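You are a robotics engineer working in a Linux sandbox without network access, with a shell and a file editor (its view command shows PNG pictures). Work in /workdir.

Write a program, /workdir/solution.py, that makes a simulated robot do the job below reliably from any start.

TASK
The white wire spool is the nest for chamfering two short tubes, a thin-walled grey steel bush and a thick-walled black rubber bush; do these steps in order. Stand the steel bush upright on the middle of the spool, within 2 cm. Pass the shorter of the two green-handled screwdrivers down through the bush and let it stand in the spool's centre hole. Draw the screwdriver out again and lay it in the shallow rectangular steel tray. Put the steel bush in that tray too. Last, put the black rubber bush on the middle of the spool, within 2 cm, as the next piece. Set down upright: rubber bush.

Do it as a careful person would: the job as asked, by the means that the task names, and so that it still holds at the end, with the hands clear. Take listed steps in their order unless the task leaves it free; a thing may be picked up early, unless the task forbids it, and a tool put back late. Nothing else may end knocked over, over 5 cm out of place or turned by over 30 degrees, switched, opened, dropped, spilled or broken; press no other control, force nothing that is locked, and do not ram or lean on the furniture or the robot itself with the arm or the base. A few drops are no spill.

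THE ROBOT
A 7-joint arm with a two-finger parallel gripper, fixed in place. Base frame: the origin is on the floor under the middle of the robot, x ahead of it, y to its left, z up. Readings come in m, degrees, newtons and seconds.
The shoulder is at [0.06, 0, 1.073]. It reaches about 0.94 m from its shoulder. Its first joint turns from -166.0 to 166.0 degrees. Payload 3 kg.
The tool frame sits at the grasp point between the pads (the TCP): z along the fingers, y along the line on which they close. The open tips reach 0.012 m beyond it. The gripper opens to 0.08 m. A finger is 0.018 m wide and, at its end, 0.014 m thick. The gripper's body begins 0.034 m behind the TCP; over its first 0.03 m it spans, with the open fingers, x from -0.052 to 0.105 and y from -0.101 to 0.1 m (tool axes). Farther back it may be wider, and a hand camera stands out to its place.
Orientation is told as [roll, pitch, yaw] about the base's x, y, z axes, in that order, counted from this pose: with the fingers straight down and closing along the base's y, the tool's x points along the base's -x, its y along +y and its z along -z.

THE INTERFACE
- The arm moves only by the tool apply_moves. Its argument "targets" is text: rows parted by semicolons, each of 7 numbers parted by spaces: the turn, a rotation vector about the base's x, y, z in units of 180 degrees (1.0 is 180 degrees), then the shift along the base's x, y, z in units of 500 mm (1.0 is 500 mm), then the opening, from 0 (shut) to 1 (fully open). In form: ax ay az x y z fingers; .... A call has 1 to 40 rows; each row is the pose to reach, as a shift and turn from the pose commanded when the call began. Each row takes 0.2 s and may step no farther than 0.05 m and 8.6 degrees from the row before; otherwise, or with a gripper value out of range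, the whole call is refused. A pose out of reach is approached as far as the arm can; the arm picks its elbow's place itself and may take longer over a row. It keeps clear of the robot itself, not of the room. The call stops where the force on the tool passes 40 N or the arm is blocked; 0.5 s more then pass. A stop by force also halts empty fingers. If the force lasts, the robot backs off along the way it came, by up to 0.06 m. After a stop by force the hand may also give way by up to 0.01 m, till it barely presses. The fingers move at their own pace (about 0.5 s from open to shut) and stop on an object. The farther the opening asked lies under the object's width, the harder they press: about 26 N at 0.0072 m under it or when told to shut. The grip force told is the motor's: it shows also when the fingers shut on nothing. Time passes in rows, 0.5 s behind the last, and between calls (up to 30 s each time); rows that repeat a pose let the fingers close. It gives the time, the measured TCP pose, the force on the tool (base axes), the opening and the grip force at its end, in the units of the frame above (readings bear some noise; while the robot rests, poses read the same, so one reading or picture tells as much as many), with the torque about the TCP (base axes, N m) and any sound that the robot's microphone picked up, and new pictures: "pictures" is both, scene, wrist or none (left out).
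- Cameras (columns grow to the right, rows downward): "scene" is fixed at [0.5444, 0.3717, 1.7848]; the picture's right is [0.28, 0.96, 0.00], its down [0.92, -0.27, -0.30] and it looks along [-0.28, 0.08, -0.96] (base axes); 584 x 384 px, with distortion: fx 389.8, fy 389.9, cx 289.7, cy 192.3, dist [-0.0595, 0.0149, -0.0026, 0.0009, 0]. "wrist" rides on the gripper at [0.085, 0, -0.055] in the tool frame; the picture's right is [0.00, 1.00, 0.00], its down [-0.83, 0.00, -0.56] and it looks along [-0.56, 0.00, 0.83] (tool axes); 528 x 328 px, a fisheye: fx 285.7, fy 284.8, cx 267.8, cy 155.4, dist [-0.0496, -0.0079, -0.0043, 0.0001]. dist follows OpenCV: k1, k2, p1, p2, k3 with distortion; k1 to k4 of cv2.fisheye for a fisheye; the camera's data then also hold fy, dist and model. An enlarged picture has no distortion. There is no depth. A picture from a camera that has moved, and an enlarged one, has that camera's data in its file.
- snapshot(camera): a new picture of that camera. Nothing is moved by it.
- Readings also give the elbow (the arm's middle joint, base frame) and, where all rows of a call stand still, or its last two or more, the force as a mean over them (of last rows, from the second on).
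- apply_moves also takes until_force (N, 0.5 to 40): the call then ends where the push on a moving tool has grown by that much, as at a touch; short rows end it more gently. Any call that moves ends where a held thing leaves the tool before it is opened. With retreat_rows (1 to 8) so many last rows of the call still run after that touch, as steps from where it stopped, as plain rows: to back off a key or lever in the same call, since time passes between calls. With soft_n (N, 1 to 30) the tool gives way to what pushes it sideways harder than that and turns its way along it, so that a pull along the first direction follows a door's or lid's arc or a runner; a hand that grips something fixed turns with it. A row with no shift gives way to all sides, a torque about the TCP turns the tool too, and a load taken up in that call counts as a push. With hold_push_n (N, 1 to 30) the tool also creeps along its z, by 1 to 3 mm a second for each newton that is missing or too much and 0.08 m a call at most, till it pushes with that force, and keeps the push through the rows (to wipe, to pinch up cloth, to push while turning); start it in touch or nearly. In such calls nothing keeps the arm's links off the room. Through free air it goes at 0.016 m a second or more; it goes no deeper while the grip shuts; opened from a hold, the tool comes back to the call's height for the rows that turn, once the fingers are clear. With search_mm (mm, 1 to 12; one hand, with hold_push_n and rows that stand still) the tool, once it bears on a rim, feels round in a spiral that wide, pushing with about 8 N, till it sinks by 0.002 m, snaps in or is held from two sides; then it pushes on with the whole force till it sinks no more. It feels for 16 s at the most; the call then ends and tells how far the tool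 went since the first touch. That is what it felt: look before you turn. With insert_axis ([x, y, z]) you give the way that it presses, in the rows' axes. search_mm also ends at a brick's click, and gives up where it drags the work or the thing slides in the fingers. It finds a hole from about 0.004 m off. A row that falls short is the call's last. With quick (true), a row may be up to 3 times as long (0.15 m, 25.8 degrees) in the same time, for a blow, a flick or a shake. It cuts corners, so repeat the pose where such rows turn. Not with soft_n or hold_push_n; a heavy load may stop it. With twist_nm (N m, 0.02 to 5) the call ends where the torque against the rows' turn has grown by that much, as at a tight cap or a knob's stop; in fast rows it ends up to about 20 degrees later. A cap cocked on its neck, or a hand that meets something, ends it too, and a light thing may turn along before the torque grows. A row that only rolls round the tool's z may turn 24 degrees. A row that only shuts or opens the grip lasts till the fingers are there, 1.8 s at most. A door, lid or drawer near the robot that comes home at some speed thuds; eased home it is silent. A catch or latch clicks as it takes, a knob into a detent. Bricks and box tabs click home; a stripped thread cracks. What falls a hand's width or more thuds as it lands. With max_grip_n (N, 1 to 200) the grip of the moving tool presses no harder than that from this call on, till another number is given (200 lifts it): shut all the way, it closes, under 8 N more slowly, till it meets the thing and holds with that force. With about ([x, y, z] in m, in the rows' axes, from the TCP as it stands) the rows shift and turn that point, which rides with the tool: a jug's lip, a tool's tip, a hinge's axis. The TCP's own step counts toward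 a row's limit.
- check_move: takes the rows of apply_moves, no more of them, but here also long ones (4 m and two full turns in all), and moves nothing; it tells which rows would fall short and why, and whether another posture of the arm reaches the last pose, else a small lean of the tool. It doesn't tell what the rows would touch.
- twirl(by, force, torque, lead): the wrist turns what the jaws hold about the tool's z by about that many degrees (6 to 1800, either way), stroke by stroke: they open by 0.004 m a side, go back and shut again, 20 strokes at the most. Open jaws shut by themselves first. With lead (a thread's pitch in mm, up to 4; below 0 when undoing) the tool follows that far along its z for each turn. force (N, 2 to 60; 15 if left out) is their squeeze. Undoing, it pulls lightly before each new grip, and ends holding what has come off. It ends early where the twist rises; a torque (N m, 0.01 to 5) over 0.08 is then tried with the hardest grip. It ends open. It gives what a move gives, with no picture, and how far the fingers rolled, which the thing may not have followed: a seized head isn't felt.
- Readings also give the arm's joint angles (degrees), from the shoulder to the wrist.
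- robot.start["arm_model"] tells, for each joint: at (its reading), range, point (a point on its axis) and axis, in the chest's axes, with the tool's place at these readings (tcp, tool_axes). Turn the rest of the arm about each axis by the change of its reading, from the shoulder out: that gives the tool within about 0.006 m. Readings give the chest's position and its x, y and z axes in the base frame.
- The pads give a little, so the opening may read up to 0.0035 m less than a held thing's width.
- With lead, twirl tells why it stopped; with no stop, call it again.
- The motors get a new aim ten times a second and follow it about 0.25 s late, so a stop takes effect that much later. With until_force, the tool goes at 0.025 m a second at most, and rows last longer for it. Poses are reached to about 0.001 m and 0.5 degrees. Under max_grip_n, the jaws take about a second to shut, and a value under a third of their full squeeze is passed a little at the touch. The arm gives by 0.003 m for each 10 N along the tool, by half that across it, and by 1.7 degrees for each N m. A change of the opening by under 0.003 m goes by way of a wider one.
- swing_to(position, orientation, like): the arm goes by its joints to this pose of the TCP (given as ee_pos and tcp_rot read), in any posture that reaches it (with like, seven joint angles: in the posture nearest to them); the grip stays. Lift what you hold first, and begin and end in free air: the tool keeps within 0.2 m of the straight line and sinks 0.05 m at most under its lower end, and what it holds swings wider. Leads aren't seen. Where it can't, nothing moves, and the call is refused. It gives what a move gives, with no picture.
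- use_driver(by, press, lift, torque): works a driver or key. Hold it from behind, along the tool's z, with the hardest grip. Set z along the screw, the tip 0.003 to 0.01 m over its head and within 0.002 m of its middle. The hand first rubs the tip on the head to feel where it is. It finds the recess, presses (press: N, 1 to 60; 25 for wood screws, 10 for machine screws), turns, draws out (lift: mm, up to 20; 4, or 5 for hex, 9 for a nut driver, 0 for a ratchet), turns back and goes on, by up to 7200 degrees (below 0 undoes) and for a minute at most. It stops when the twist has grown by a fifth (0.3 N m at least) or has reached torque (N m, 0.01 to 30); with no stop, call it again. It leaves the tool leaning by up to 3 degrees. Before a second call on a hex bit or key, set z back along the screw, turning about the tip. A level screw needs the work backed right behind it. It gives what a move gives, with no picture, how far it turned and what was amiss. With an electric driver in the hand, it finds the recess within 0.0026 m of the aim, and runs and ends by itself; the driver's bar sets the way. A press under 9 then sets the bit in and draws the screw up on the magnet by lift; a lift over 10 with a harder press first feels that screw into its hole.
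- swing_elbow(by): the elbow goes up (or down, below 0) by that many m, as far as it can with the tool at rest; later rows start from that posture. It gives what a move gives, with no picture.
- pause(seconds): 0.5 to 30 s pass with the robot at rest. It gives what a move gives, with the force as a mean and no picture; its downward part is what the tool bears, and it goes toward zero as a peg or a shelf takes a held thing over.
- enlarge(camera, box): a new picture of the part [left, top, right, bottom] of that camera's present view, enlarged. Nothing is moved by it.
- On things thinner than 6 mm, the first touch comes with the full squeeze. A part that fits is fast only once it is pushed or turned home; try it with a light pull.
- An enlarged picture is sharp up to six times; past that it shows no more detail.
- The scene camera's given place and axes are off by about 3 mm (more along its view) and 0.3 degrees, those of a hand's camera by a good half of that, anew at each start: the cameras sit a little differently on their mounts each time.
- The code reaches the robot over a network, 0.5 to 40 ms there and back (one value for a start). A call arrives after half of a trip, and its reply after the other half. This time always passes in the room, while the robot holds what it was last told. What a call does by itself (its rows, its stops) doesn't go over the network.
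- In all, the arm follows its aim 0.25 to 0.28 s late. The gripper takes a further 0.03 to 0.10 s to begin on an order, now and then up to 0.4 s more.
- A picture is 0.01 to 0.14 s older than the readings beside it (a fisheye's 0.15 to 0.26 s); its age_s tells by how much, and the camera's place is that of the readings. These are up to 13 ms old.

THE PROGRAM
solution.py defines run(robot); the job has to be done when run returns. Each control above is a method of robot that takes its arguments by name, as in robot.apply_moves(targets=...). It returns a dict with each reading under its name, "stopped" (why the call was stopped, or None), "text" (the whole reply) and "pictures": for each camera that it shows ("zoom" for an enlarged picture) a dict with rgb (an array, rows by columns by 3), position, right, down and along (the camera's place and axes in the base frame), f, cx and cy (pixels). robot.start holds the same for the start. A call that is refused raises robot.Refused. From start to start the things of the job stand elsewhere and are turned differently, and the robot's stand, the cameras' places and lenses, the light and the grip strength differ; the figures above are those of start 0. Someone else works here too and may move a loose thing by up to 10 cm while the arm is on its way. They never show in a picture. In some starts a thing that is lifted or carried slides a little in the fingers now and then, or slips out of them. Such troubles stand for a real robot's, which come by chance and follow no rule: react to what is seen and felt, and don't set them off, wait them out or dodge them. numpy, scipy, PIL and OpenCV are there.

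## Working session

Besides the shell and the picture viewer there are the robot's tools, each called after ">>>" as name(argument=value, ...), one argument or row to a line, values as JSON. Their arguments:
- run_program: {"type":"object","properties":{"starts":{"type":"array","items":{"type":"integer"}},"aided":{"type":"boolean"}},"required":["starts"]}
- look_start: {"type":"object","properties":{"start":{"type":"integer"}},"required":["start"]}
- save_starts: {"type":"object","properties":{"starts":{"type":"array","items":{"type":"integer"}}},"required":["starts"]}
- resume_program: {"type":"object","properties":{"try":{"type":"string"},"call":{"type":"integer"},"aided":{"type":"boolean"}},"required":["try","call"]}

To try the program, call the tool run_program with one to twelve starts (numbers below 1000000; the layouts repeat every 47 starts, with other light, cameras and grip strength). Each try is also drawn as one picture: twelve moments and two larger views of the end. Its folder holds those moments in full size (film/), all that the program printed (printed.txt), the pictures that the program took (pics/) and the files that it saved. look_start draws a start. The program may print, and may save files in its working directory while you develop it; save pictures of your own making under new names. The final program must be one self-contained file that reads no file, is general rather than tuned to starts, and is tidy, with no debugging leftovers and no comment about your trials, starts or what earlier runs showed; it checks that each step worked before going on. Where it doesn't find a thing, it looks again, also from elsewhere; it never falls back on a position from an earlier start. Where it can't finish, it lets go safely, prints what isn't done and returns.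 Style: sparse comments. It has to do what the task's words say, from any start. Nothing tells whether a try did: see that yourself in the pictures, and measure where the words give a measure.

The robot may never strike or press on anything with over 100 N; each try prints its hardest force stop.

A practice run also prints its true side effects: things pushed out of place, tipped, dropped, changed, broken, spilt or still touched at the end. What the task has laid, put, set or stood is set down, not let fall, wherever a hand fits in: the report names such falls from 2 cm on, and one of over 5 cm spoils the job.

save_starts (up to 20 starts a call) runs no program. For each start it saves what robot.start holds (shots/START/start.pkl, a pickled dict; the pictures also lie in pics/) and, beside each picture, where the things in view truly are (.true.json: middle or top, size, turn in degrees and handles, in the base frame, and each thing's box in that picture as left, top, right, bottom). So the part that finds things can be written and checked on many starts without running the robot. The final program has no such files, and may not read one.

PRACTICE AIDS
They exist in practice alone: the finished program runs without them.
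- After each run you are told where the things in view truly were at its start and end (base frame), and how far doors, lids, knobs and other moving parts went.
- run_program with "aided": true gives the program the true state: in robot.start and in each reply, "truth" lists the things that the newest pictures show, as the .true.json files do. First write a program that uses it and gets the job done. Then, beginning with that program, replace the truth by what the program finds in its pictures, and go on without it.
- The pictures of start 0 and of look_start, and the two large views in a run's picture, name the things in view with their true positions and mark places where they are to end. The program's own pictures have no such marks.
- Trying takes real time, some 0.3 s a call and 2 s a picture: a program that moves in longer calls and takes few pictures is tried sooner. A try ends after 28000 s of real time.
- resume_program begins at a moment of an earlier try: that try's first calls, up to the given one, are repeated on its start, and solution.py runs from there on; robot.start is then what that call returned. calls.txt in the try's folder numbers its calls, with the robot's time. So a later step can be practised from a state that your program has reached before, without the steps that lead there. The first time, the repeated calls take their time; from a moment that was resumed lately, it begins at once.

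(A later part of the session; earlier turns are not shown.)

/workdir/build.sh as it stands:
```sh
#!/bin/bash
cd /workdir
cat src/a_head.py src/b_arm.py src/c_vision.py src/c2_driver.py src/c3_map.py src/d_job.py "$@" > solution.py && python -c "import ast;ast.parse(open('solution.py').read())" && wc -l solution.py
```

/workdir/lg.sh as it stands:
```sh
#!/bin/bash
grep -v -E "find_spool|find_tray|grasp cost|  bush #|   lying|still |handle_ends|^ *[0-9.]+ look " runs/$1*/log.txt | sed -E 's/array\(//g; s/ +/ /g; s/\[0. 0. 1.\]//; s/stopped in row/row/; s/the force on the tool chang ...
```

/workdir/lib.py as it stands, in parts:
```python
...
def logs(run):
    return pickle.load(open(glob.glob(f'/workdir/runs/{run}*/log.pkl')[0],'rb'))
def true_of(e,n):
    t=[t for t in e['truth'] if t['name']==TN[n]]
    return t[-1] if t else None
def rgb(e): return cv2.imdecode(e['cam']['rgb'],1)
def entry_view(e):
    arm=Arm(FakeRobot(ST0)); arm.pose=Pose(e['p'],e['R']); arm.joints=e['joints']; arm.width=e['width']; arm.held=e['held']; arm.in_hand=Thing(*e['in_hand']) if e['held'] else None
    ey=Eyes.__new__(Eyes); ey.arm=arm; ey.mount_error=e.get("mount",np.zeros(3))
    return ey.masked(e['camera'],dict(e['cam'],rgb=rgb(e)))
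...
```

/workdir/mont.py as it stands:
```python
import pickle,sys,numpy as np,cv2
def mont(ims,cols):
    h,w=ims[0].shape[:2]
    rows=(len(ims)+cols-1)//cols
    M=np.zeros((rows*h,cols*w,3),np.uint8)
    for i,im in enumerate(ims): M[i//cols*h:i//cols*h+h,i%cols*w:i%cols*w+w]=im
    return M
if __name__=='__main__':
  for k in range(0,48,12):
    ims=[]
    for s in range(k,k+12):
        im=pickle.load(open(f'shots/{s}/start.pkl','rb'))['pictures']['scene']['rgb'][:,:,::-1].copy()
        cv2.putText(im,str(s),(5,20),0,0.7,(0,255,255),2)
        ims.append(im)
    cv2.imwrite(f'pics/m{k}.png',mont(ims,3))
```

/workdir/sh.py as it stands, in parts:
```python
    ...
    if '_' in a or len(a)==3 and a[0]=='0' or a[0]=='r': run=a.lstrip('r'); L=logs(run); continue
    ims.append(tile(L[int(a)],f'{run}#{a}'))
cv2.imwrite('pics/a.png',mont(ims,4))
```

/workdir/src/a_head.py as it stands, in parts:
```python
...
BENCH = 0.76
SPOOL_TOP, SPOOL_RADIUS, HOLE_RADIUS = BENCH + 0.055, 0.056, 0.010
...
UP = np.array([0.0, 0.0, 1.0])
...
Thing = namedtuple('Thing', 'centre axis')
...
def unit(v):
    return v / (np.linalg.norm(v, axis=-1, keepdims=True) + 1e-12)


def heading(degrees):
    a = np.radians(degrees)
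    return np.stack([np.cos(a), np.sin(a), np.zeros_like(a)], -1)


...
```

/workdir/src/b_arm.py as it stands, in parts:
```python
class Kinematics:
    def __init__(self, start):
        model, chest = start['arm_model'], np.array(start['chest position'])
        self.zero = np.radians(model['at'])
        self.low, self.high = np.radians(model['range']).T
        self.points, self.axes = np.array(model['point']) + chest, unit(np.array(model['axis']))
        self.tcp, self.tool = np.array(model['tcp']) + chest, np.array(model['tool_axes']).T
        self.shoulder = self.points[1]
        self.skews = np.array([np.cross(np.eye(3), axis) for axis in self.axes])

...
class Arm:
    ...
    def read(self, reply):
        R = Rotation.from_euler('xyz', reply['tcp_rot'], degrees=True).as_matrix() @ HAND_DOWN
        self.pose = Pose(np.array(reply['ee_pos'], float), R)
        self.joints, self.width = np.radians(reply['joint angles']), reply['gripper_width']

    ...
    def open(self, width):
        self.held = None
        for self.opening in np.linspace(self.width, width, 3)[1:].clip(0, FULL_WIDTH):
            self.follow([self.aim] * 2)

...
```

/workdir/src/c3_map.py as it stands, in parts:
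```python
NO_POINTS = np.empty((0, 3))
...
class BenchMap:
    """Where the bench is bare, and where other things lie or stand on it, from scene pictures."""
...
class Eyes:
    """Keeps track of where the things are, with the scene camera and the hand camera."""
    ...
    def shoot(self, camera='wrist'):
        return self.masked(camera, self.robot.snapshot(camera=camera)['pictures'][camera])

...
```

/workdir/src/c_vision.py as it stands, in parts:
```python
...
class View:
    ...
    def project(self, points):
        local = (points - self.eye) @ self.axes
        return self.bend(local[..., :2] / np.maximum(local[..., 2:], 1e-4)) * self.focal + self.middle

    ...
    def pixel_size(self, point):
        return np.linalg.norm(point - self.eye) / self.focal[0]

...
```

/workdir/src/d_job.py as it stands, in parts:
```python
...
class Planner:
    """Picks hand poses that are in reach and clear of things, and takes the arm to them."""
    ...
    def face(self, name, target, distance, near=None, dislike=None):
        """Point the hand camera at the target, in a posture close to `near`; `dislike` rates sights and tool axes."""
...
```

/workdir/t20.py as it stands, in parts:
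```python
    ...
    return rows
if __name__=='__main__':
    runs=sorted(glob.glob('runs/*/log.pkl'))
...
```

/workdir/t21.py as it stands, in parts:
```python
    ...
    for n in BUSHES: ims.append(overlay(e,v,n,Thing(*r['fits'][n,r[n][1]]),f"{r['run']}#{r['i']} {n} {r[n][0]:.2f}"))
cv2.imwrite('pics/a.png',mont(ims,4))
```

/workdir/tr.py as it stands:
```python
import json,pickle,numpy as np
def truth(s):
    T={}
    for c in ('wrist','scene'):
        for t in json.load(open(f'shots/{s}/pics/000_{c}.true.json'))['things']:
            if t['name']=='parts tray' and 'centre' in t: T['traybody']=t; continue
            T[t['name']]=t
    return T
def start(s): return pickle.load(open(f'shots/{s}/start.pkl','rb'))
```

```bash
cd /workdir && ./lg.sh 012_start24 | cut -c1-150
```

```text
 0.0 find spool #-1 True [0.466 0.461 0.815] [ -1.4 -10.2] tilt 0 [0.76, 0.815]
 0.0 find tray #-1 True [0.55 0.699 0.785] [0.728 0.686 0. ] [ 2.4 -14.4] tilt None None
 0.0 find driver #-1 True [0.217 0.637 0.77 ] [ 0.706 -0.708 0. ] [ 0.3 -10.8 0. ] tilt 0 [0.76, 0.78]
 0.0 survey ['spool', 'tray', 'steel', 'rubber', 'driver'] missing [] [('spool', [ -1.4, -10.2])), ('tray', [ 2.4, -14.4])), ('steel', [ 0.2, -10.1, 0
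 8.7 find spool #2 True [0.463 0.471 0.815] [-3.9 0.2] tilt 0 [0.76, 0.815]
 15.9 find spool #3 True [0.467 0.468 0.815] [-0.3 -3.1] tilt 0 [0.76, 0.815]
 23.3 find spool #4 True [0.469 0.473 0.815] [2.4 1.9] tilt 0 [0.76, 0.815]
 23.3 mount [0.466 0.471] [ 2.386 -1.489 1.075] [[0.463, 0.471]), [0.467, 0.468]), [0.469, 0.473])]
 23.3 pick steel on_spool (54s)
 29.2 find steel #6 True [0.172 0.801 0.77 ]  [-1.2 0.7 0. ] tilt 0 [0.76, 0.78]
 35.3 find steel #7 True [0.172 0.801 0.77 ]  [-0.6 0.7 0. ] tilt 0 [0.76, 0.78]
 39.8 lower False -0.1 mm above end
 41.3 grip 0.0319 [1.678 0. 6.59 ] [-0.257 -0. -0.966]
 43.0 put on_spool spool (93s)
 46.4 STOP row 14: the held thing left the tool; t [0.3172, 0.6867, 0.856] [2.4, -0.7, 1.3] 0.0
 46.4 recover the steel bush slipped out of the fingers (100s)
 52.3 find steel #10 True [0.315 0.736 0.77 ]  [-0.5 0.7 0. ] tilt 180 [0.76, 0.78]
 54.6 find steel #12 True [0.315 0.736 0.77 ]  [-0.1 0.7 0. ] tilt 180 [0.76, 0.78]
 58.8 find spool #13 True [0.467 0.471 0.815] [-0. 0.4] tilt 0 [0.76, 0.815]
 58.8 pick steel on_spool (136s)
 63.5 find steel #15 True [0.315 0.736 0.77 ]  [0.1 0.9 0. ] tilt 180 [0.76, 0.78]
 66.1 find steel #16 True [0.315 0.735 0.77 ]  [0.1 0.1 0. ] tilt 180 [0.76, 0.78]
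 73.5 lower False 0.2 mm above end
 75.1 grip 0.0308 [ 0.186 -0. 5.198] [-0. 0. -1.]
 77.5 STOP row 6: the held thing left the tool; th [0.3156, 0.7342, 0.8154] [0.5, 0.0, 0.2] 0.0
 77.5 recover the steel bush slipped out of the fingers (176s)
 82.5 find steel #18 True [0.311 0.739 0.77 ]  [-1.3 1.1 0. ] tilt 180 [0.76, 0.78]
 86.6 find spool #19 True [0.467 0.471 0.815] [-0. -0.3] tilt 0 [0.76, 0.815]
 86.6 pick steel on_spool (195s)
 91.2 find steel #21 True [0.312 0.739 0.77 ]  [-0.3 1.3 0. ] tilt 180 [0.76, 0.78]
 93.7 find steel #22 True [0.311 0.738 0.77 ]  [-0.7 0.3 0. ] tilt 180 [0.76, 0.78]
 99.0 lower False 0.7 mm above end
 100.6 grip 0.0310 [ 0.057 -0. 5.6 ] [ 0. 0. -1.]
 102.9 STOP row 6: the held thing left the tool; th [0.3108, 0.7386, 0.8154] [-0.2, -0.3, -0.8] 0.0001
 102.9 recover the steel bush slipped out of the fingers (225s)
 108.0 find steel #24 True [0.311 0.74 0.77 ]  [-0.2 1.2 0. ] tilt 180 [0.76, 0.78]
 112.3 find spool #25 True [0.467 0.47 0.815] [-0.4 -0.6] tilt 0 [0.76, 0.815]
 112.3 pick steel on_spool (244s)
 116.9 find steel #27 True [0.311 0.74 0.77 ]  [-0.4 0.6 0. ] tilt 180 [0.76, 0.78]
 119.8 find steel #28 True [0.311 0.739 0.77 ]  [-0.2 0.2 0. ] tilt 180 [0.76, 0.78]
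 124.2 lower False 0.6 mm above end
 125.8 grip 0.0311 [0.462 0. 5.602] [ 0.002 0. -1. ]
 127.5 put on_spool spool (275s)
 131.7 STOP row 18: the held thing left the tool; t [0.4633, 0.4867, 0.879] [1.6, -1.6, 0.8] 0.0
 131.7 recover the steel bush slipped out of the fingers (284s)
 136.8 find spool #29 True [0.466 0.472 0.815] [-1.4 0.5] tilt 0 [0.76, 0.815]
 136.8 find steel #31 True [0.426 0.583 0.77 ]  [-1.1 0.8 0. ] tilt 180 [0.76, 0.78]
 139.9 find steel #33 True [0.426 0.583 0.77 ]  [-1.1 0.6 0. ] tilt 180 [0.76, 0.78]
 139.9 pick steel on_spool (307s)
 144.3 find steel #35 True [0.426 0.583 0.77 ]  [-0.7 0.6 0. ] tilt 180 [0.76, 0.78]
 147.0 find steel #37 True [0.426 0.583 0.77 ]  [-0.5 1. 0. ] tilt 180 [0.76, 0.78]
 152.8 lower False -0.0 mm above end
 154.3 grip 0.0310 [-1.52 -0. 6.321] [ 0.21 0. -0.978]
 156.4 STOP row 6: the held thing left the tool; th [0.4265, 0.5823, 0.8162] [0.0, -0.5, 0.0] 0.0001
 156.4 recover the steel bush slipped out of the fingers (346s)
 161.7 find steel #39 True [0.426 0.581 0.77 ]  -
 164.3 find spool #40 True [0.467 0.471 0.815] -
 164.3 pick steel on_spool (365s)
 167.2 find steel #42 True [0.426 0.582 0.77 ]  -
 169.6 find steel #44 True [0.425 0.581 0.77 ]  -
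 174.2 lower False -0.5 mm above end
 175.7 grip 0.0311 [-1.465 -0. 5.925] [ 0.208 0. -0.978]
 177.4 put on_spool spool (397s)
 180.1 inhand steel #45 w 0.0311 [-1.465 -0. 5.925] ang -78.0 toolerr ([-0.588, 0.177, -0.635]), 'tilt', 180, [0.865, 0.885])
 180.1 find spool #45 True [0.467 0.471 0.815] [-0.2 -0.2] tilt 0 [0.76, 0.815]
 185.6 STOP row 10: force [0.4668, 0.4708, 0.8309] [-0.1, -0.2, 0.4] 0.0311
 185.6 lower True 11.8 mm above end
 185.6 let_go (420s)
 192.0 find spool #46 True [0.466 0.471 0.815] [-0.7 0. ] tilt 0 [0.76, 0.815]
 192.0 find steel #47 True [0.466 0.471 0.825]  [0.4 0.6 0. ] tilt 180 [0.815, 0.835]
 192.0 pick driver in_hole (435s)
 197.5 find driver #48 True [0.217 0.649 0.77 ] [ 0.689 -0.724 0. ] [-0.6 0.6 0. ] tilt 0 [0.76, 0.78]
 199.9 find driver #49 True [0.217 0.65 0.77 ] [ 0.691 -0.723 0. ] [-0.3 0.7 0. ] tilt 0 [0.76, 0.78]
 204.3 lower False -0.1 mm above end
 205.8 grip 0.0192 [-5.214 -0. 5.415] [ 0.765 -0. 0.644]
 207.6 stand_driver (463s)
 214.9 collar 47.5
 214.9 inhand driver #50 w 0.0192 [-3.301 -0. 7.025] ang 40.1 toolerr ([ 1.796, -0.311, -1.363]), 'tilt', 92, [0.857, 0.981])
 224.6 STOP row 9: force [0.4733, 0.4711, 0.8816] [0.6, 0.5, 1.1] 0.0192
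 224.6 lower True 31.6 mm above end
 228.1 recover the screwdriver did not go through the bush into the hole (509s)
 233.5 find spool #51 True [0.467 0.472 0.815] [-0.3 1.4] tilt 0 [0.76, 0.815]
 233.5 find steel #52 True [0.465 0.47 0.825]  [-0.8 0.2 0. ] tilt 180 [0.815, 0.835]
 233.5 stand_driver (525s)
 238.2 collar 47.8
 238.2 inhand driver #53 w 0.0192 [-1.16 -0. 8.829] ang 40.1 toolerr ([ 1.455, -0.536, -0.779]), 'tilt', 91, [0.858, 0.981])
 249.9 STOP row 19: force [0.4721, 0.4671, 0.8648] [-0.2, -0.3, 0.5] 0.0192
 249.9 lower True 11.2 mm above end
 249.9 collar 25.3
 249.9 let_go (561s)
 255.1 standing 0.79 [0.467 0.47 0.86 ] [-0.004 0.013 -1. ]
 255.1 find driver #55 True [0.467 0.47 0.86 ] [-0.004 0.013 -1. ] [ 1.5 -0.8 0.5] tilt 83 [0.759, 0.883]
 264.8 find tray #56 True [0.545 0.716 0.785] [0.733 0.68 0. ] [-2.6 3.5] tilt 0 [0.76, 0.785]
 264.8 pick driver in_tray (583s)
 269.2 find spool #57 True [0.467 0.472 0.815] [0. 0.7] tilt 0 [0.76, 0.815]
 269.2 standing 0.88 [0.461 0.474 0.859] [ 0.097 -0.049 -0.994]
 269.2 find driver #57 True [0.461 0.474 0.859] [ 0.097 -0.049 -0.994] [-0. 0.7 0.1] tilt 83 [0.759, 0.883]
 275.9 standing 0.71 [0.464 0.47 0.86 ] [ 0.056 0.009 -0.998]
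 275.9 find driver #58 True [0.464 0.47 0.86 ] [ 0.056 0.009 -0.998] [ 1.2 -1. 0.4] tilt 83 [0.759, 0.883]
 280.2 lower False -0.4 mm above end
 281.8 grip 0.0198 [-2.999 -0. 6.083] [ 0.912 -0. 0.41 ]
 285.9 collar 46.0
 285.9 inhand driver #59 w 0.0198 [-2.999 -0. 6.083] ang 24.2 toolerr ([-0.288, 0.226, -1.251]), 'tilt', 83, [0.858, 0.982])
 285.9 put in_tray tray (618s)
 292.6 collar 45.7
 292.6 inhand driver #60 w 0.0187 [-2.999 -0. 6.083] ang 24.2 toolerr ([ 0.377, -0.683, -1.919]), 'tilt', 11, [0.804, 0.841])
 297.7 STOP row 7: force [0.5169, 0.6903, 0.7887] [0.1, -0.5, 0.7] 0.0187
 297.7 lower True 19.9 mm above end
 297.7 let_go (644s)
 305.1 find driver #61 True [0.519 0.689 0.774] [0.832 0.554 0. ] [-0.1 0.3 0. ] tilt 45 [0.76, 0.788]
 305.1 pick steel in_tray (657s)
 309.3 find spool #62 True [0.467 0.472 0.815] [0.1 0.8] tilt 0 [0.76, 0.815]
 309.3 find steel #63 True [0.465 0.471 0.825]  [-1. 0.8 0. ] tilt 180 [0.815, 0.835]
 309.3 wire #63 55
 312.0 find steel #64 True [0.465 0.471 0.825]  [-0.8 0.8 0. ] tilt 180 [0.815, 0.835]
 316.5 lower False 0.5 mm above end
 318.0 grip 0.0324 [ 0.419 -0. 5.399] [-0.003 -0. -1. ]
 319.8 put in_tray tray (685s)
 325.1 inhand steel #65 w 0.0324 [ 0.419 -0. 5.399] ang -90.2 toolerr ([ 0.361, 0.198, -0.103]), 'tilt', 180, [0.814, 0.834])
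 329.4 find tray #66 True [0.546 0.716 0.785] [0.74 0.672 0. ] [-2. 2.9] tilt 0 [0.76, 0.785]
 333.4 inhand steel #67 w 0.0324 [ 0.419 -0. 5.399] ang -90.2 toolerr ([ 0.069, -0.074, 0.6 ]), 'tilt', 180, [0.814, 0.834])
 338.9 STOP row 10: force [0.5179, 0.6402, 0.7792] [-0.2, -0.5, 0.7] 0.0324
 338.9 lower True 11.8 mm above end
 338.9 let_go (728s)
 345.6 find steel #69 True [0.515 0.639 0.774]  [-0.9 1.6 0. ] tilt 180 [0.764, 0.784]
 345.6 pick rubber on_spool (741s)
 351.0 find rubber #71 True [0.631 0.294 0.773]  [-0.6 0.9 0. ] tilt 0 [0.76, 0.786]
 353.9 find rubber #72 True [0.632 0.293 0.773]  [-0.2 -0.1 0. ] tilt 0 [0.76, 0.786]
 358.4 lower False -0.4 mm above end
 359.9 grip 0.0294 [0.109 0. 3.599] [-0.005 -0. -1. ]
 361.7 put on_spool spool (769s)
 365.2 inhand rubber #73 w 0.0294 [0.109 0. 3.599] ang -90.3 toolerr ([ 0.167, 0.149, -0.001]), 'tilt', 0, [0.865, 0.891])
 365.2 find spool #73 True [0.466 0.472 0.815] [-1.3 1. ] tilt 0 [0.76, 0.815]
 370.5 STOP row 9: force [0.466, 0.4723, 0.8317] [0.3, -0.1, 1.9] 0.0294
 370.5 lower True 12.1 mm above end
 370.5 let_go (793s)
 377.1 find spool #74 True [0.467 0.471 0.815] [-0.4 0.3] tilt 0 [0.76, 0.815]
 377.1 find rubber #75 True [0.465 0.473 0.828]  [-0.7 0.7 0. ] tilt 0 [0.815, 0.841]
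 384.2 find tray #76 True [0.542 0.711 0.785] [0.744 0.668 0. ] [-2.6 2.4] tilt 0 [0.76, 0.785]
 387.1 find driver #77 True [0.516 0.686 0.774] [0.832 0.555 0. ] [-0.8 0.3 0. ] tilt 45 [0.76, 0.788]
 389.0 find steel #79 True [0.514 0.638 0.774]  [-1.8 0.9 0. ] tilt 180 [0.764, 0.784]
 389.0 leave (863s)
 393.3 end (876s)
```

View /workdir/runs/012_start24/film.png

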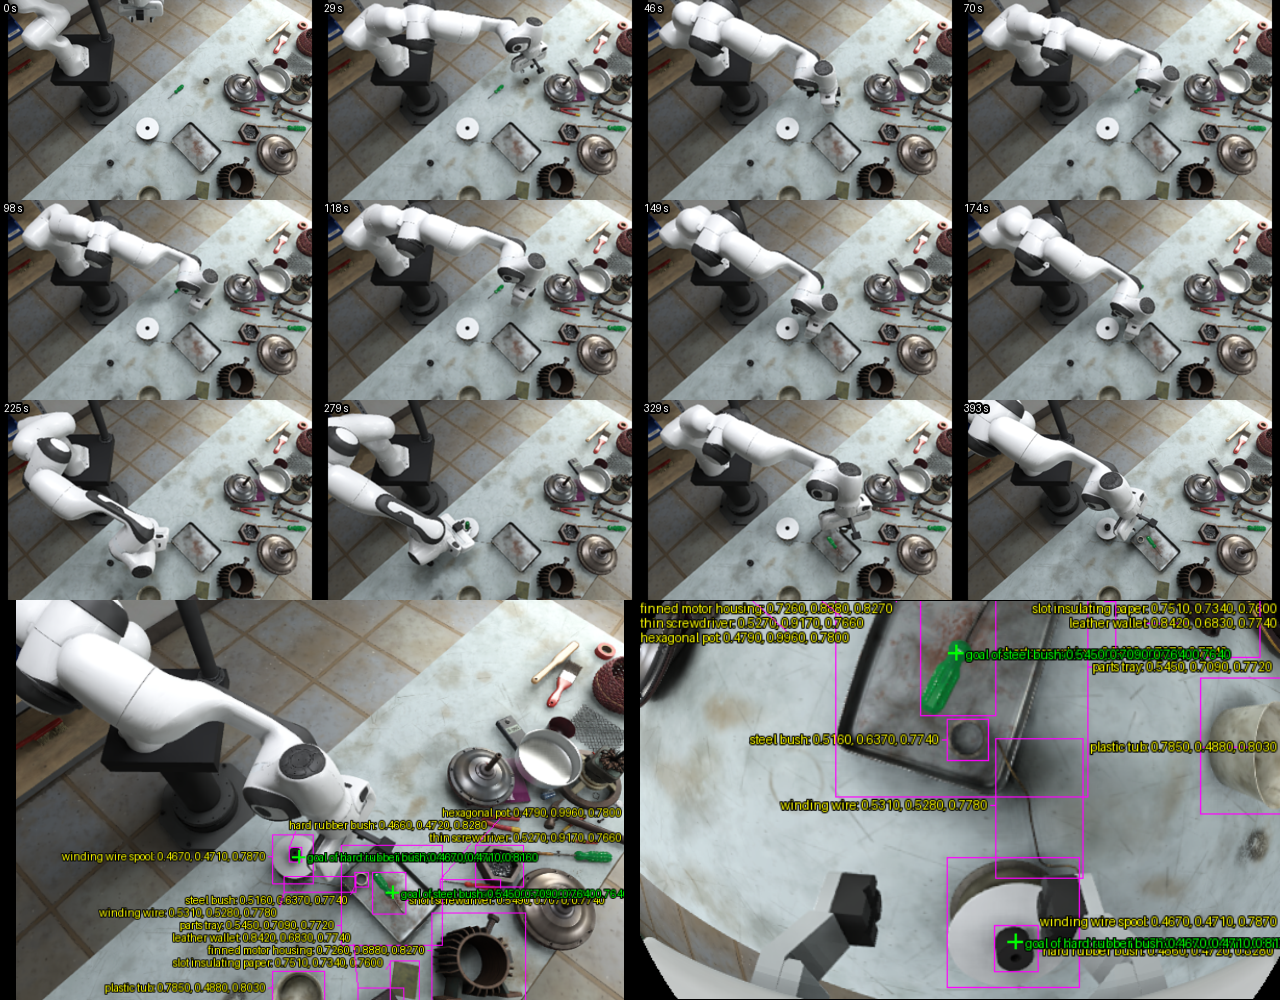

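```bash
cd /workdir && cat > t26.py <<'E'
from lib import *
def crop(e,n,label,size=400,half=.025):
    v=entry_view(e); c0=np.array(true_of(e,n)['centre']); c=v.project(c0); h=half/v.pixel_size(c0); k=size/(2*h)
    M=np.array([[k,0,size/2-k*c[0]],[0,k,size/2-k*c[1]]])
    im=cv2.warpAffine(rgb(e)[:,:,::-1].copy(),M,(size,size),flags=cv2.INTER_CUBIC)
    im=np.clip(255*(im/255)**0.6,0,255).astype(np.uint8)
    cv2.putText(im,label+' t%s'%true_of(e,n)['tilt'],(5,16),0,.5,(0,255,255),1); return im
if __name__=='__main__':
    ims=[]
    for a in sys.argv[2:]:
        if '_' in a: run=a; L=logs(a); continue
        ims.append(crop(L[int(a)],sys.argv[1],f'{run}#{a}'))
    cv2.imwrite('pics/a.png',mont(ims,4))
E
python t26.py steel 012_start24 6 7 12 15 16 21 27 35 012_start17 6 8 012_start33 6 7; for r in runs/0*/log.txt; do grep -H -A6 "recover the .* slipped" $r | grep -E "recover|find (steel|rubber|driver).*True" | awk '/recover/{printf "%s %s %s: ", $1,$2,$5; n=1; next} n{print $0; n=0}' | sed -E 's/array\(//g; s/ +/ /g; s/runs.[0-9a-z_]*.log.txt-//' | cut -c1-170; done
```

```text
runs/009_start1/log.txt: 32.3 steel: 
runs/010_start2/log.txt: 81.0 short:  86.4 find driver #14 True [0.019 0.755 0.77 ] [ 0.657 -0.754 0. ] [-0.4 1. 0. ] tilt 0 [0.76, 0.78]
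runs/010_start2/log.txt: 114.1 short:  120.5 find driver #20 True [0.021 0.752 0.77 ] [ 0.968 -0.252 0. ] [-0.8 0.9 0. ] tilt 0 [0.76, 0.78]
runs/010_start31/log.txt: 28.9 steel:  34.1 find steel #8 True [0.157 0.752 0.77 ] [0. 0. 1.] [ 1.8 -1.5 0. ] tilt 0 [0.76, 0.78]
runs/010_start31/log.txt: 363.5 steel: 
runs/011_start6/log.txt: 106.9 steel:  112.0 find steel #21 True [0.285 0.6 0.77 ] [0. 0. 1.] [-0.7 0.8 0. ] tilt 0 [0.76, 0.78]
runs/012_start10/log.txt: 79.7 short:  85.7 find driver #13 True [0.234 0.755 0.77 ] [-0.976 -0.216 0. ] [-1.1 0. 0. ] tilt 0 [0.76, 0.78]
runs/012_start15/log.txt: 43.3 steel:  50.6 find steel #12 True [0.198 0.752 0.77 ] [0. 0. 1.] [ 0.5 -1.4 0. ] tilt 0 [0.76, 0.78]
runs/012_start2/log.txt: 228.9 short:  233.7 find driver #30 True [0.182 0.673 0.77 ] [-0.864 0.503 0. ] [0.8 0.1 0. ] tilt 0 [0.76, 0.78]
runs/012_start24/log.txt: 46.4 steel:  52.3 find steel #10 True [0.315 0.736 0.77 ] [0. 0. 1.] [-0.5 0.7 0. ] tilt 180 [0.76, 0.78]
runs/012_start24/log.txt: 77.5 steel:  82.5 find steel #18 True [0.311 0.739 0.77 ] [0. 0. 1.] [-1.3 1.1 0. ] tilt 180 [0.76, 0.78]
runs/012_start24/log.txt: 102.9 steel:  108.0 find steel #24 True [0.311 0.74 0.77 ] [0. 0. 1.] [-0.2 1.2 0. ] tilt 180 [0.76, 0.78]
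runs/012_start24/log.txt: 131.7 steel:  136.8 find steel #31 True [0.426 0.583 0.77 ] [0. 0. 1.] [-1.1 0.8 0. ] tilt 180 [0.76, 0.78]
runs/012_start24/log.txt: 156.4 steel:  161.7 find steel #39 True [0.426 0.581 0.77 ] [0. 0. 1.] -
runs/012_start45/log.txt: 221.9 steel:  226.8 find steel #33 True [0.084 0.575 0.825] [0. 0. 1.] [-0.4 0.2 0. ] tilt 0 [0.815, 0.835]
runs/012_start6/log.txt: 252.4 rubber:  257.2 find rubber #44 True [0.462 0.197 0.775] [0.052 0.999 0. ] [-0.8 -0.4 1.7] tilt 90 [0.753, 0.792]
runs/012_start9/log.txt: 39.6 steel:  45.0 find steel #9 True [0.674 0.49 0.77 ] [0. 0. 1.] [-1.6 -1.3 0. ] tilt 0 [0.76, 0.78]
```

View /workdir/pics/a.png

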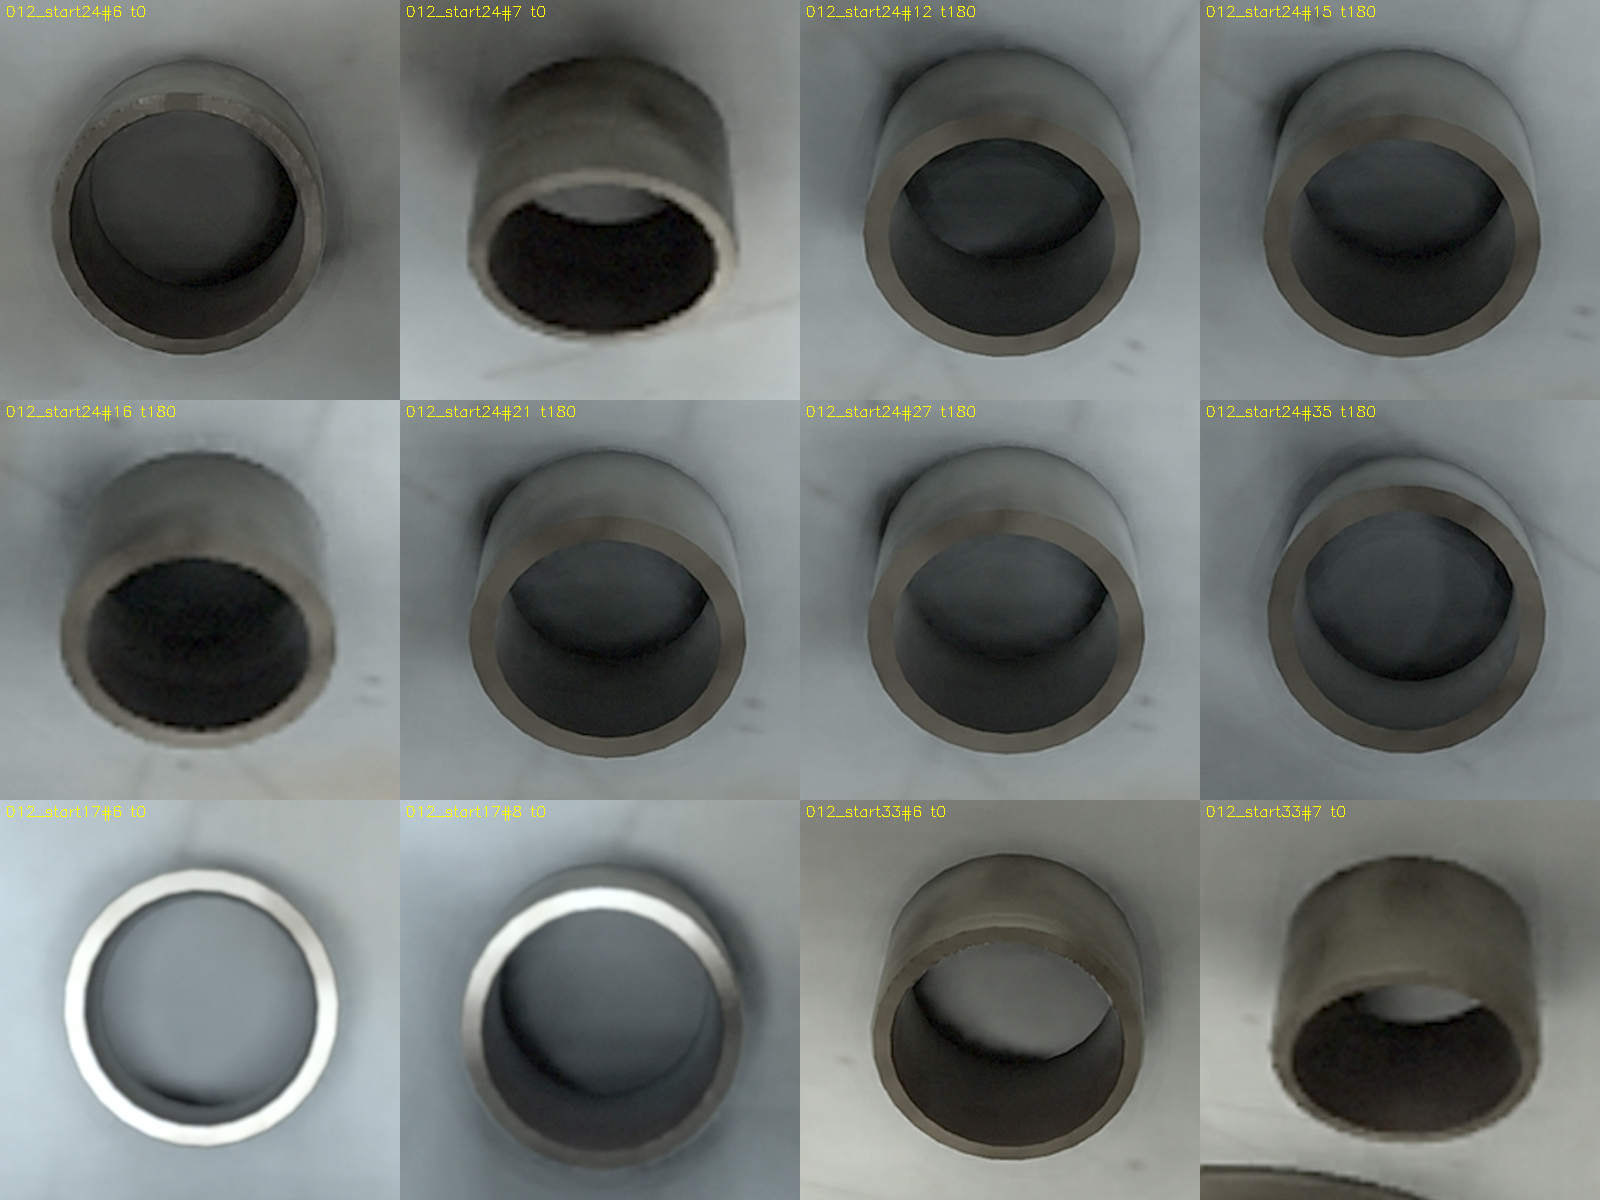

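```bash
cd /workdir && ./lg.sh 012_start6 | cut -c1-150 | awk '$1>235'; python t26.py rubber 012_start6 40 41 44 46 47 48 49 50 51 52
```

```text
 239.1 find rubber #40 True [0.471 0.221 0.773]  [-1.4 0.9 0. ] tilt 0 [0.76, 0.786]
 241.9 find rubber #41 True [0.471 0.22 0.773]  [-0.8 0.5 0. ] tilt 0 [0.76, 0.786]
 249.2 lower False -1.0 mm above end
 250.7 grip 0.0289 [-0.432 -0. 3.002] [ 0.002 -0. -1. ]
 252.4 recover the rubber bush slipped out of the fingers (557s)
 253.3 STOP row 2: the held thing left the tool; th [0.4701, 0.2205, 0.8208] [-1.1, -0.3, -0.2] 0.0
 257.2 find rubber #44 True [0.462 0.197 0.775] [0.052 0.999 0. ] [-0.8 -0.4 1.7] tilt 90 [0.753, 0.792]
 261.9 find spool #45 True [0.256 0.445 0.815] [-1.2 0.2] tilt 0 [0.76, 0.815]
 261.9 pick rubber on_spool (575s)
 266.5 find rubber #47 True [0.463 0.196 0.775] [0.052 0.999 0. ] [-0.4 -0.6 1.7] tilt 90 [0.753, 0.792]
 271.4 find rubber #48 False 
 276.9 find rubber #50 True [0.463 0.196 0.775] [0.052 0.999 0. ] [-0. -0.6 1.7] tilt 90 [0.753, 0.792]
 281.8 find rubber #51 False 
 287.0 find rubber #53 True [0.463 0.196 0.775] [0.052 0.999 0. ] [-0.2 -0.8 1.7] tilt 90 [0.753, 0.792]
 292.2 find rubber #54 False 
 297.9 lower False 0.3 mm above end
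 299.5 grip 0.0289 [-0.438 -0. 3.4 ] [-0.907 -0. 0.421]
 301.2 put on_spool spool (643s)
 310.5 inhand rubber #55 w 0.0289 [-0.438 -0. 3.4 ] ang 155.1 toolerr ([-0.524, -0.354, -1.86 ]), 'tilt', 0, [0.864, 0.89])
 310.5 find spool #55 False 
 313.1 find spool #56 True [0.256 0.445 0.815] [-0.5 0.1] tilt 0 [0.76, 0.815]
 315.7 inhand rubber #57 w 0.0289 [-0.438 -0. 3.4 ] ang 155.1 toolerr ([-0.411, -0.235, -1.366]), 'tilt', 0, [0.865, 0.891])
 315.7 find spool #57 False 
 322.9 STOP row 9: force [0.2593, 0.4447, 0.832] [-0.3, 0.6, 0.3] 0.0281
 322.9 lower True 14.2 mm above end
 322.9 let_go (692s)
 329.9 find spool #58 True [0.256 0.445 0.815] [-0.5 0.5] tilt 0 [0.76, 0.815]
 329.9 find rubber #59 True [0.255 0.447 0.828]  [0.5 0.9 0. ] tilt 0 [0.815, 0.841]
 334.1 find tray #60 True [0.541 0.627 0.785] [0.684 0.73 0. ] [ 2.5 -2. ] tilt 0 [0.76, 0.785]
 336.8 find driver #61 True [0.506 0.607 0.774] [0.688 0.726 0. ] [0.4 1.2 0. ] tilt 0 [0.764, 0.784]
 338.6 find steel #63 True [0.549 0.572 0.774]  [0.5 0.7 0. ] tilt 0 [0.764, 0.784]
 338.6 leave (722s)
 343.5 end (728s)
```

View /workdir/pics/a.png

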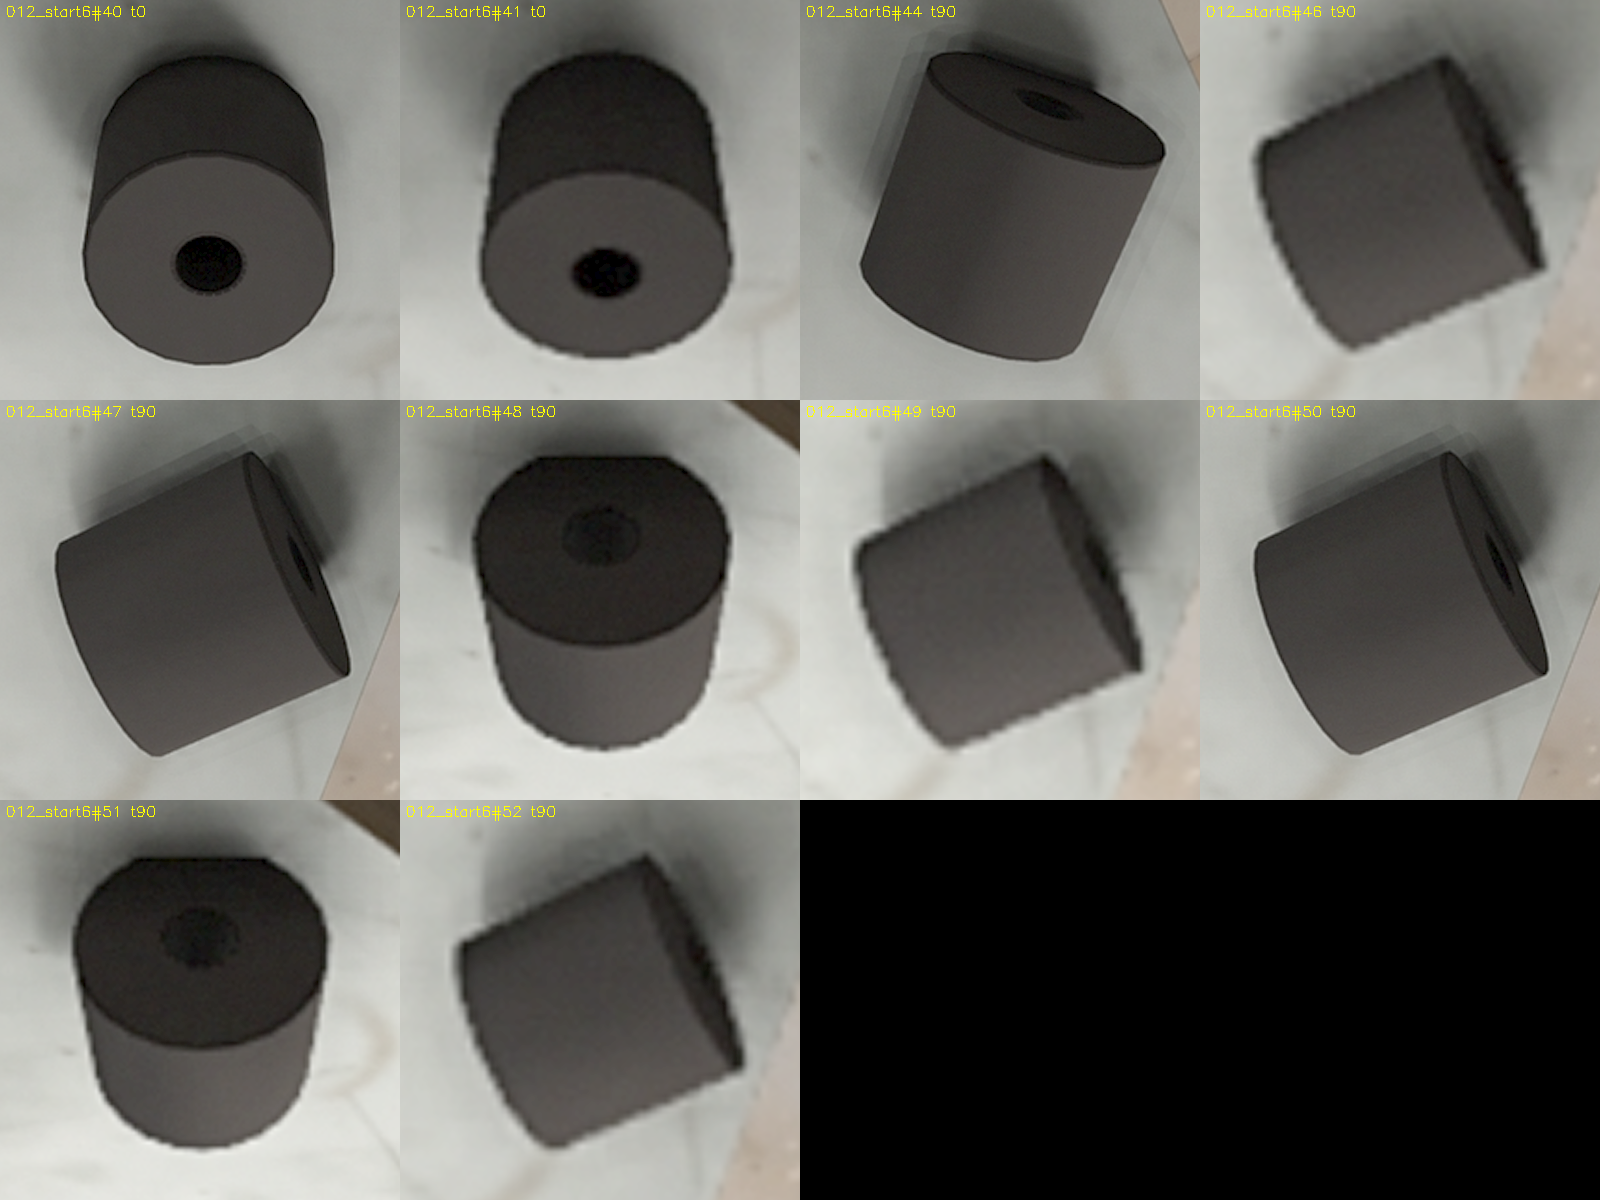

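```bash
cd /workdir && awk '$0 ~ /25[0-9]\.[0-9]/ || $0 ~ /26[0-2]\.[0-9]/' runs/012_start6/calls.txt | cut -c1-120 | tail -22; cat > src/t_ends.py <<'E'


import pickle
def run(robot):
    arm=Arm(robot); eyes=Eyes.__new__(Eyes); eyes.robot,eyes.arm=robot,arm
    eyes.things={'spool':Thing(np.array([.257,.445,SPOOL_TOP]),UP)}; eyes.mount_error=np.zeros(3); eyes.strands=NO_POINTS
    m=eyes.map=BenchMap(Thing(np.array([.3,.3,BENCH]),heading(45.))); m.to_tall=m.to_used=np.ones((360,360),np.float32)
    plan=Planner(arm,eyes); c=np.array([.463,.197,.773]); arm.opening=.05
    for k,(sign,el) in enumerate([(1,.6),(1,.8),(-1,.6),(-1,.8)]):
        want=np.array([0,sign*el,-np.sqrt(1-el*el)])
        plan.face('rubber',c,.13,dislike=lambda s,a:100*(1-s@want))
        v=eyes.shoot(); uv=v.project(c); h=.03/v.pixel_size(c)
        z=robot.enlarge(camera='wrist',box=[int(x) for x in (*uv-h,*uv+h)])['pictures']['zoom']['rgb']
        cv2.imwrite(f'end{k}.png',z[:,:,::-1]); print(k,unit(c-v.eye),z.shape)
E
./build.sh src/t_ends.py
```

```text
188 250.7 s apply_moves
189 252.4 s apply_moves
190 253.3 s apply_moves
191 254.4 s apply_moves
192 255.6 s apply_moves
193 255.7 s check_move
194 257.2 s apply_moves
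195 257.3 s snapshot
196 257.4 s enlarge
197 257.7 s enlarge
198 258.1 s check_move
199 261.9 s apply_moves
200 261.9 s snapshot
201 262.8 s check_move
1680 solution.py
```

```bash
cd /workdir && python - <<'E'
from lib import *
st=start(6)
m={k:np.array(v).tolist() for k,v in st['arm_model'].items() if k in('at','range','point','axis','tcp','tool_axes')}
s=open('src/t_ends.py').read()
s=s.replace("    arm=Arm(robot);","    print(list(robot.start)); robot.start.setdefault('arm_model',%r)\n    arm=Arm(robot);"%m)
open('src/t_ends.py','w').write(s)
E
./build.sh src/t_ends.py
```

```text
1681 solution.py
```

>>> resume_program(
  try="012_start6",
  call=194,
  aided=true,
)

```text
start 6: the program ran to its end; ended at 272 s after 17 calls; force stops 0; side effects: spare bushes tipped; picture: runs/013_start6/film.png
truly, at the start (base frame, m): steel bush middle [0.303, 0.552, 0.77], turned -35.0 degrees; winding wire spool middle [0.257, 0.445, 0.787], turned -168.0 degrees; short screwdriver middle [0.215, 0.607, 0.77], turned 78.0 degrees; parts tray top [0.539, 0.629, 0.764], turned 47.0 degrees; hard rubber bush middle [0.472, 0.22, 0.773], turned -156.0 degrees
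truly, at the end (base frame, m): steel bush middle [0.548, 0.571, 0.774], turned -151.0 degrees; winding wire spool middle [0.257, 0.445, 0.787], turned -168.0 degrees; short screwdriver middle [0.532, 0.634, 0.774], turned 47.0 degrees; parts tray top [0.539, 0.629, 0.764], turned 47.0 degrees; hard rubber bush middle [0.463, 0.197, 0.773], turned 177.0 degrees; winding wire middle [0.314, 0.534, 0.776]; plastic tub middle [0.75, 0.453, 0.803], turned 135.0 degrees
truly, parts that move: combination pliers handle turns from 0 (shut) to 32 (open) degrees: 0 at the start, 0 to 0 on the way, 0 at the end
['stopped', 'text', 't', 'ee_pos', 'tcp_rot', 'force', 'ft_torque', 'gripper_width', 'gripper_force', 'joint angles', 'elbow', "joints allow a turn about the tool's z of", 'chest position', 'chest axes', 'truth', 'pictures', 'arm_model']
0 [-7.79180671e-04  4.92442184e-01 -8.70344810e-01] (528, 528, 3)
1 [-0.0015573   0.49210797 -0.87053278] (528, 528, 3)
2 [ 0.14115633 -0.46424748 -0.87438503] (528, 528, 3)
3 [ 0.01486559 -0.47726359 -0.87863444] (528, 528, 3)
```

```bash
cd /workdir && python - <<'E'
from lib import *
ims=[np.clip(255*(cv2.imread(f)/255)**0.6,0,255).astype(np.uint8) for f in sorted(glob.glob('runs/013_start6/end*.png'))]
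cv2.imwrite('pics/a.png',mont(ims,2))
E
```

```text
(no output)
```

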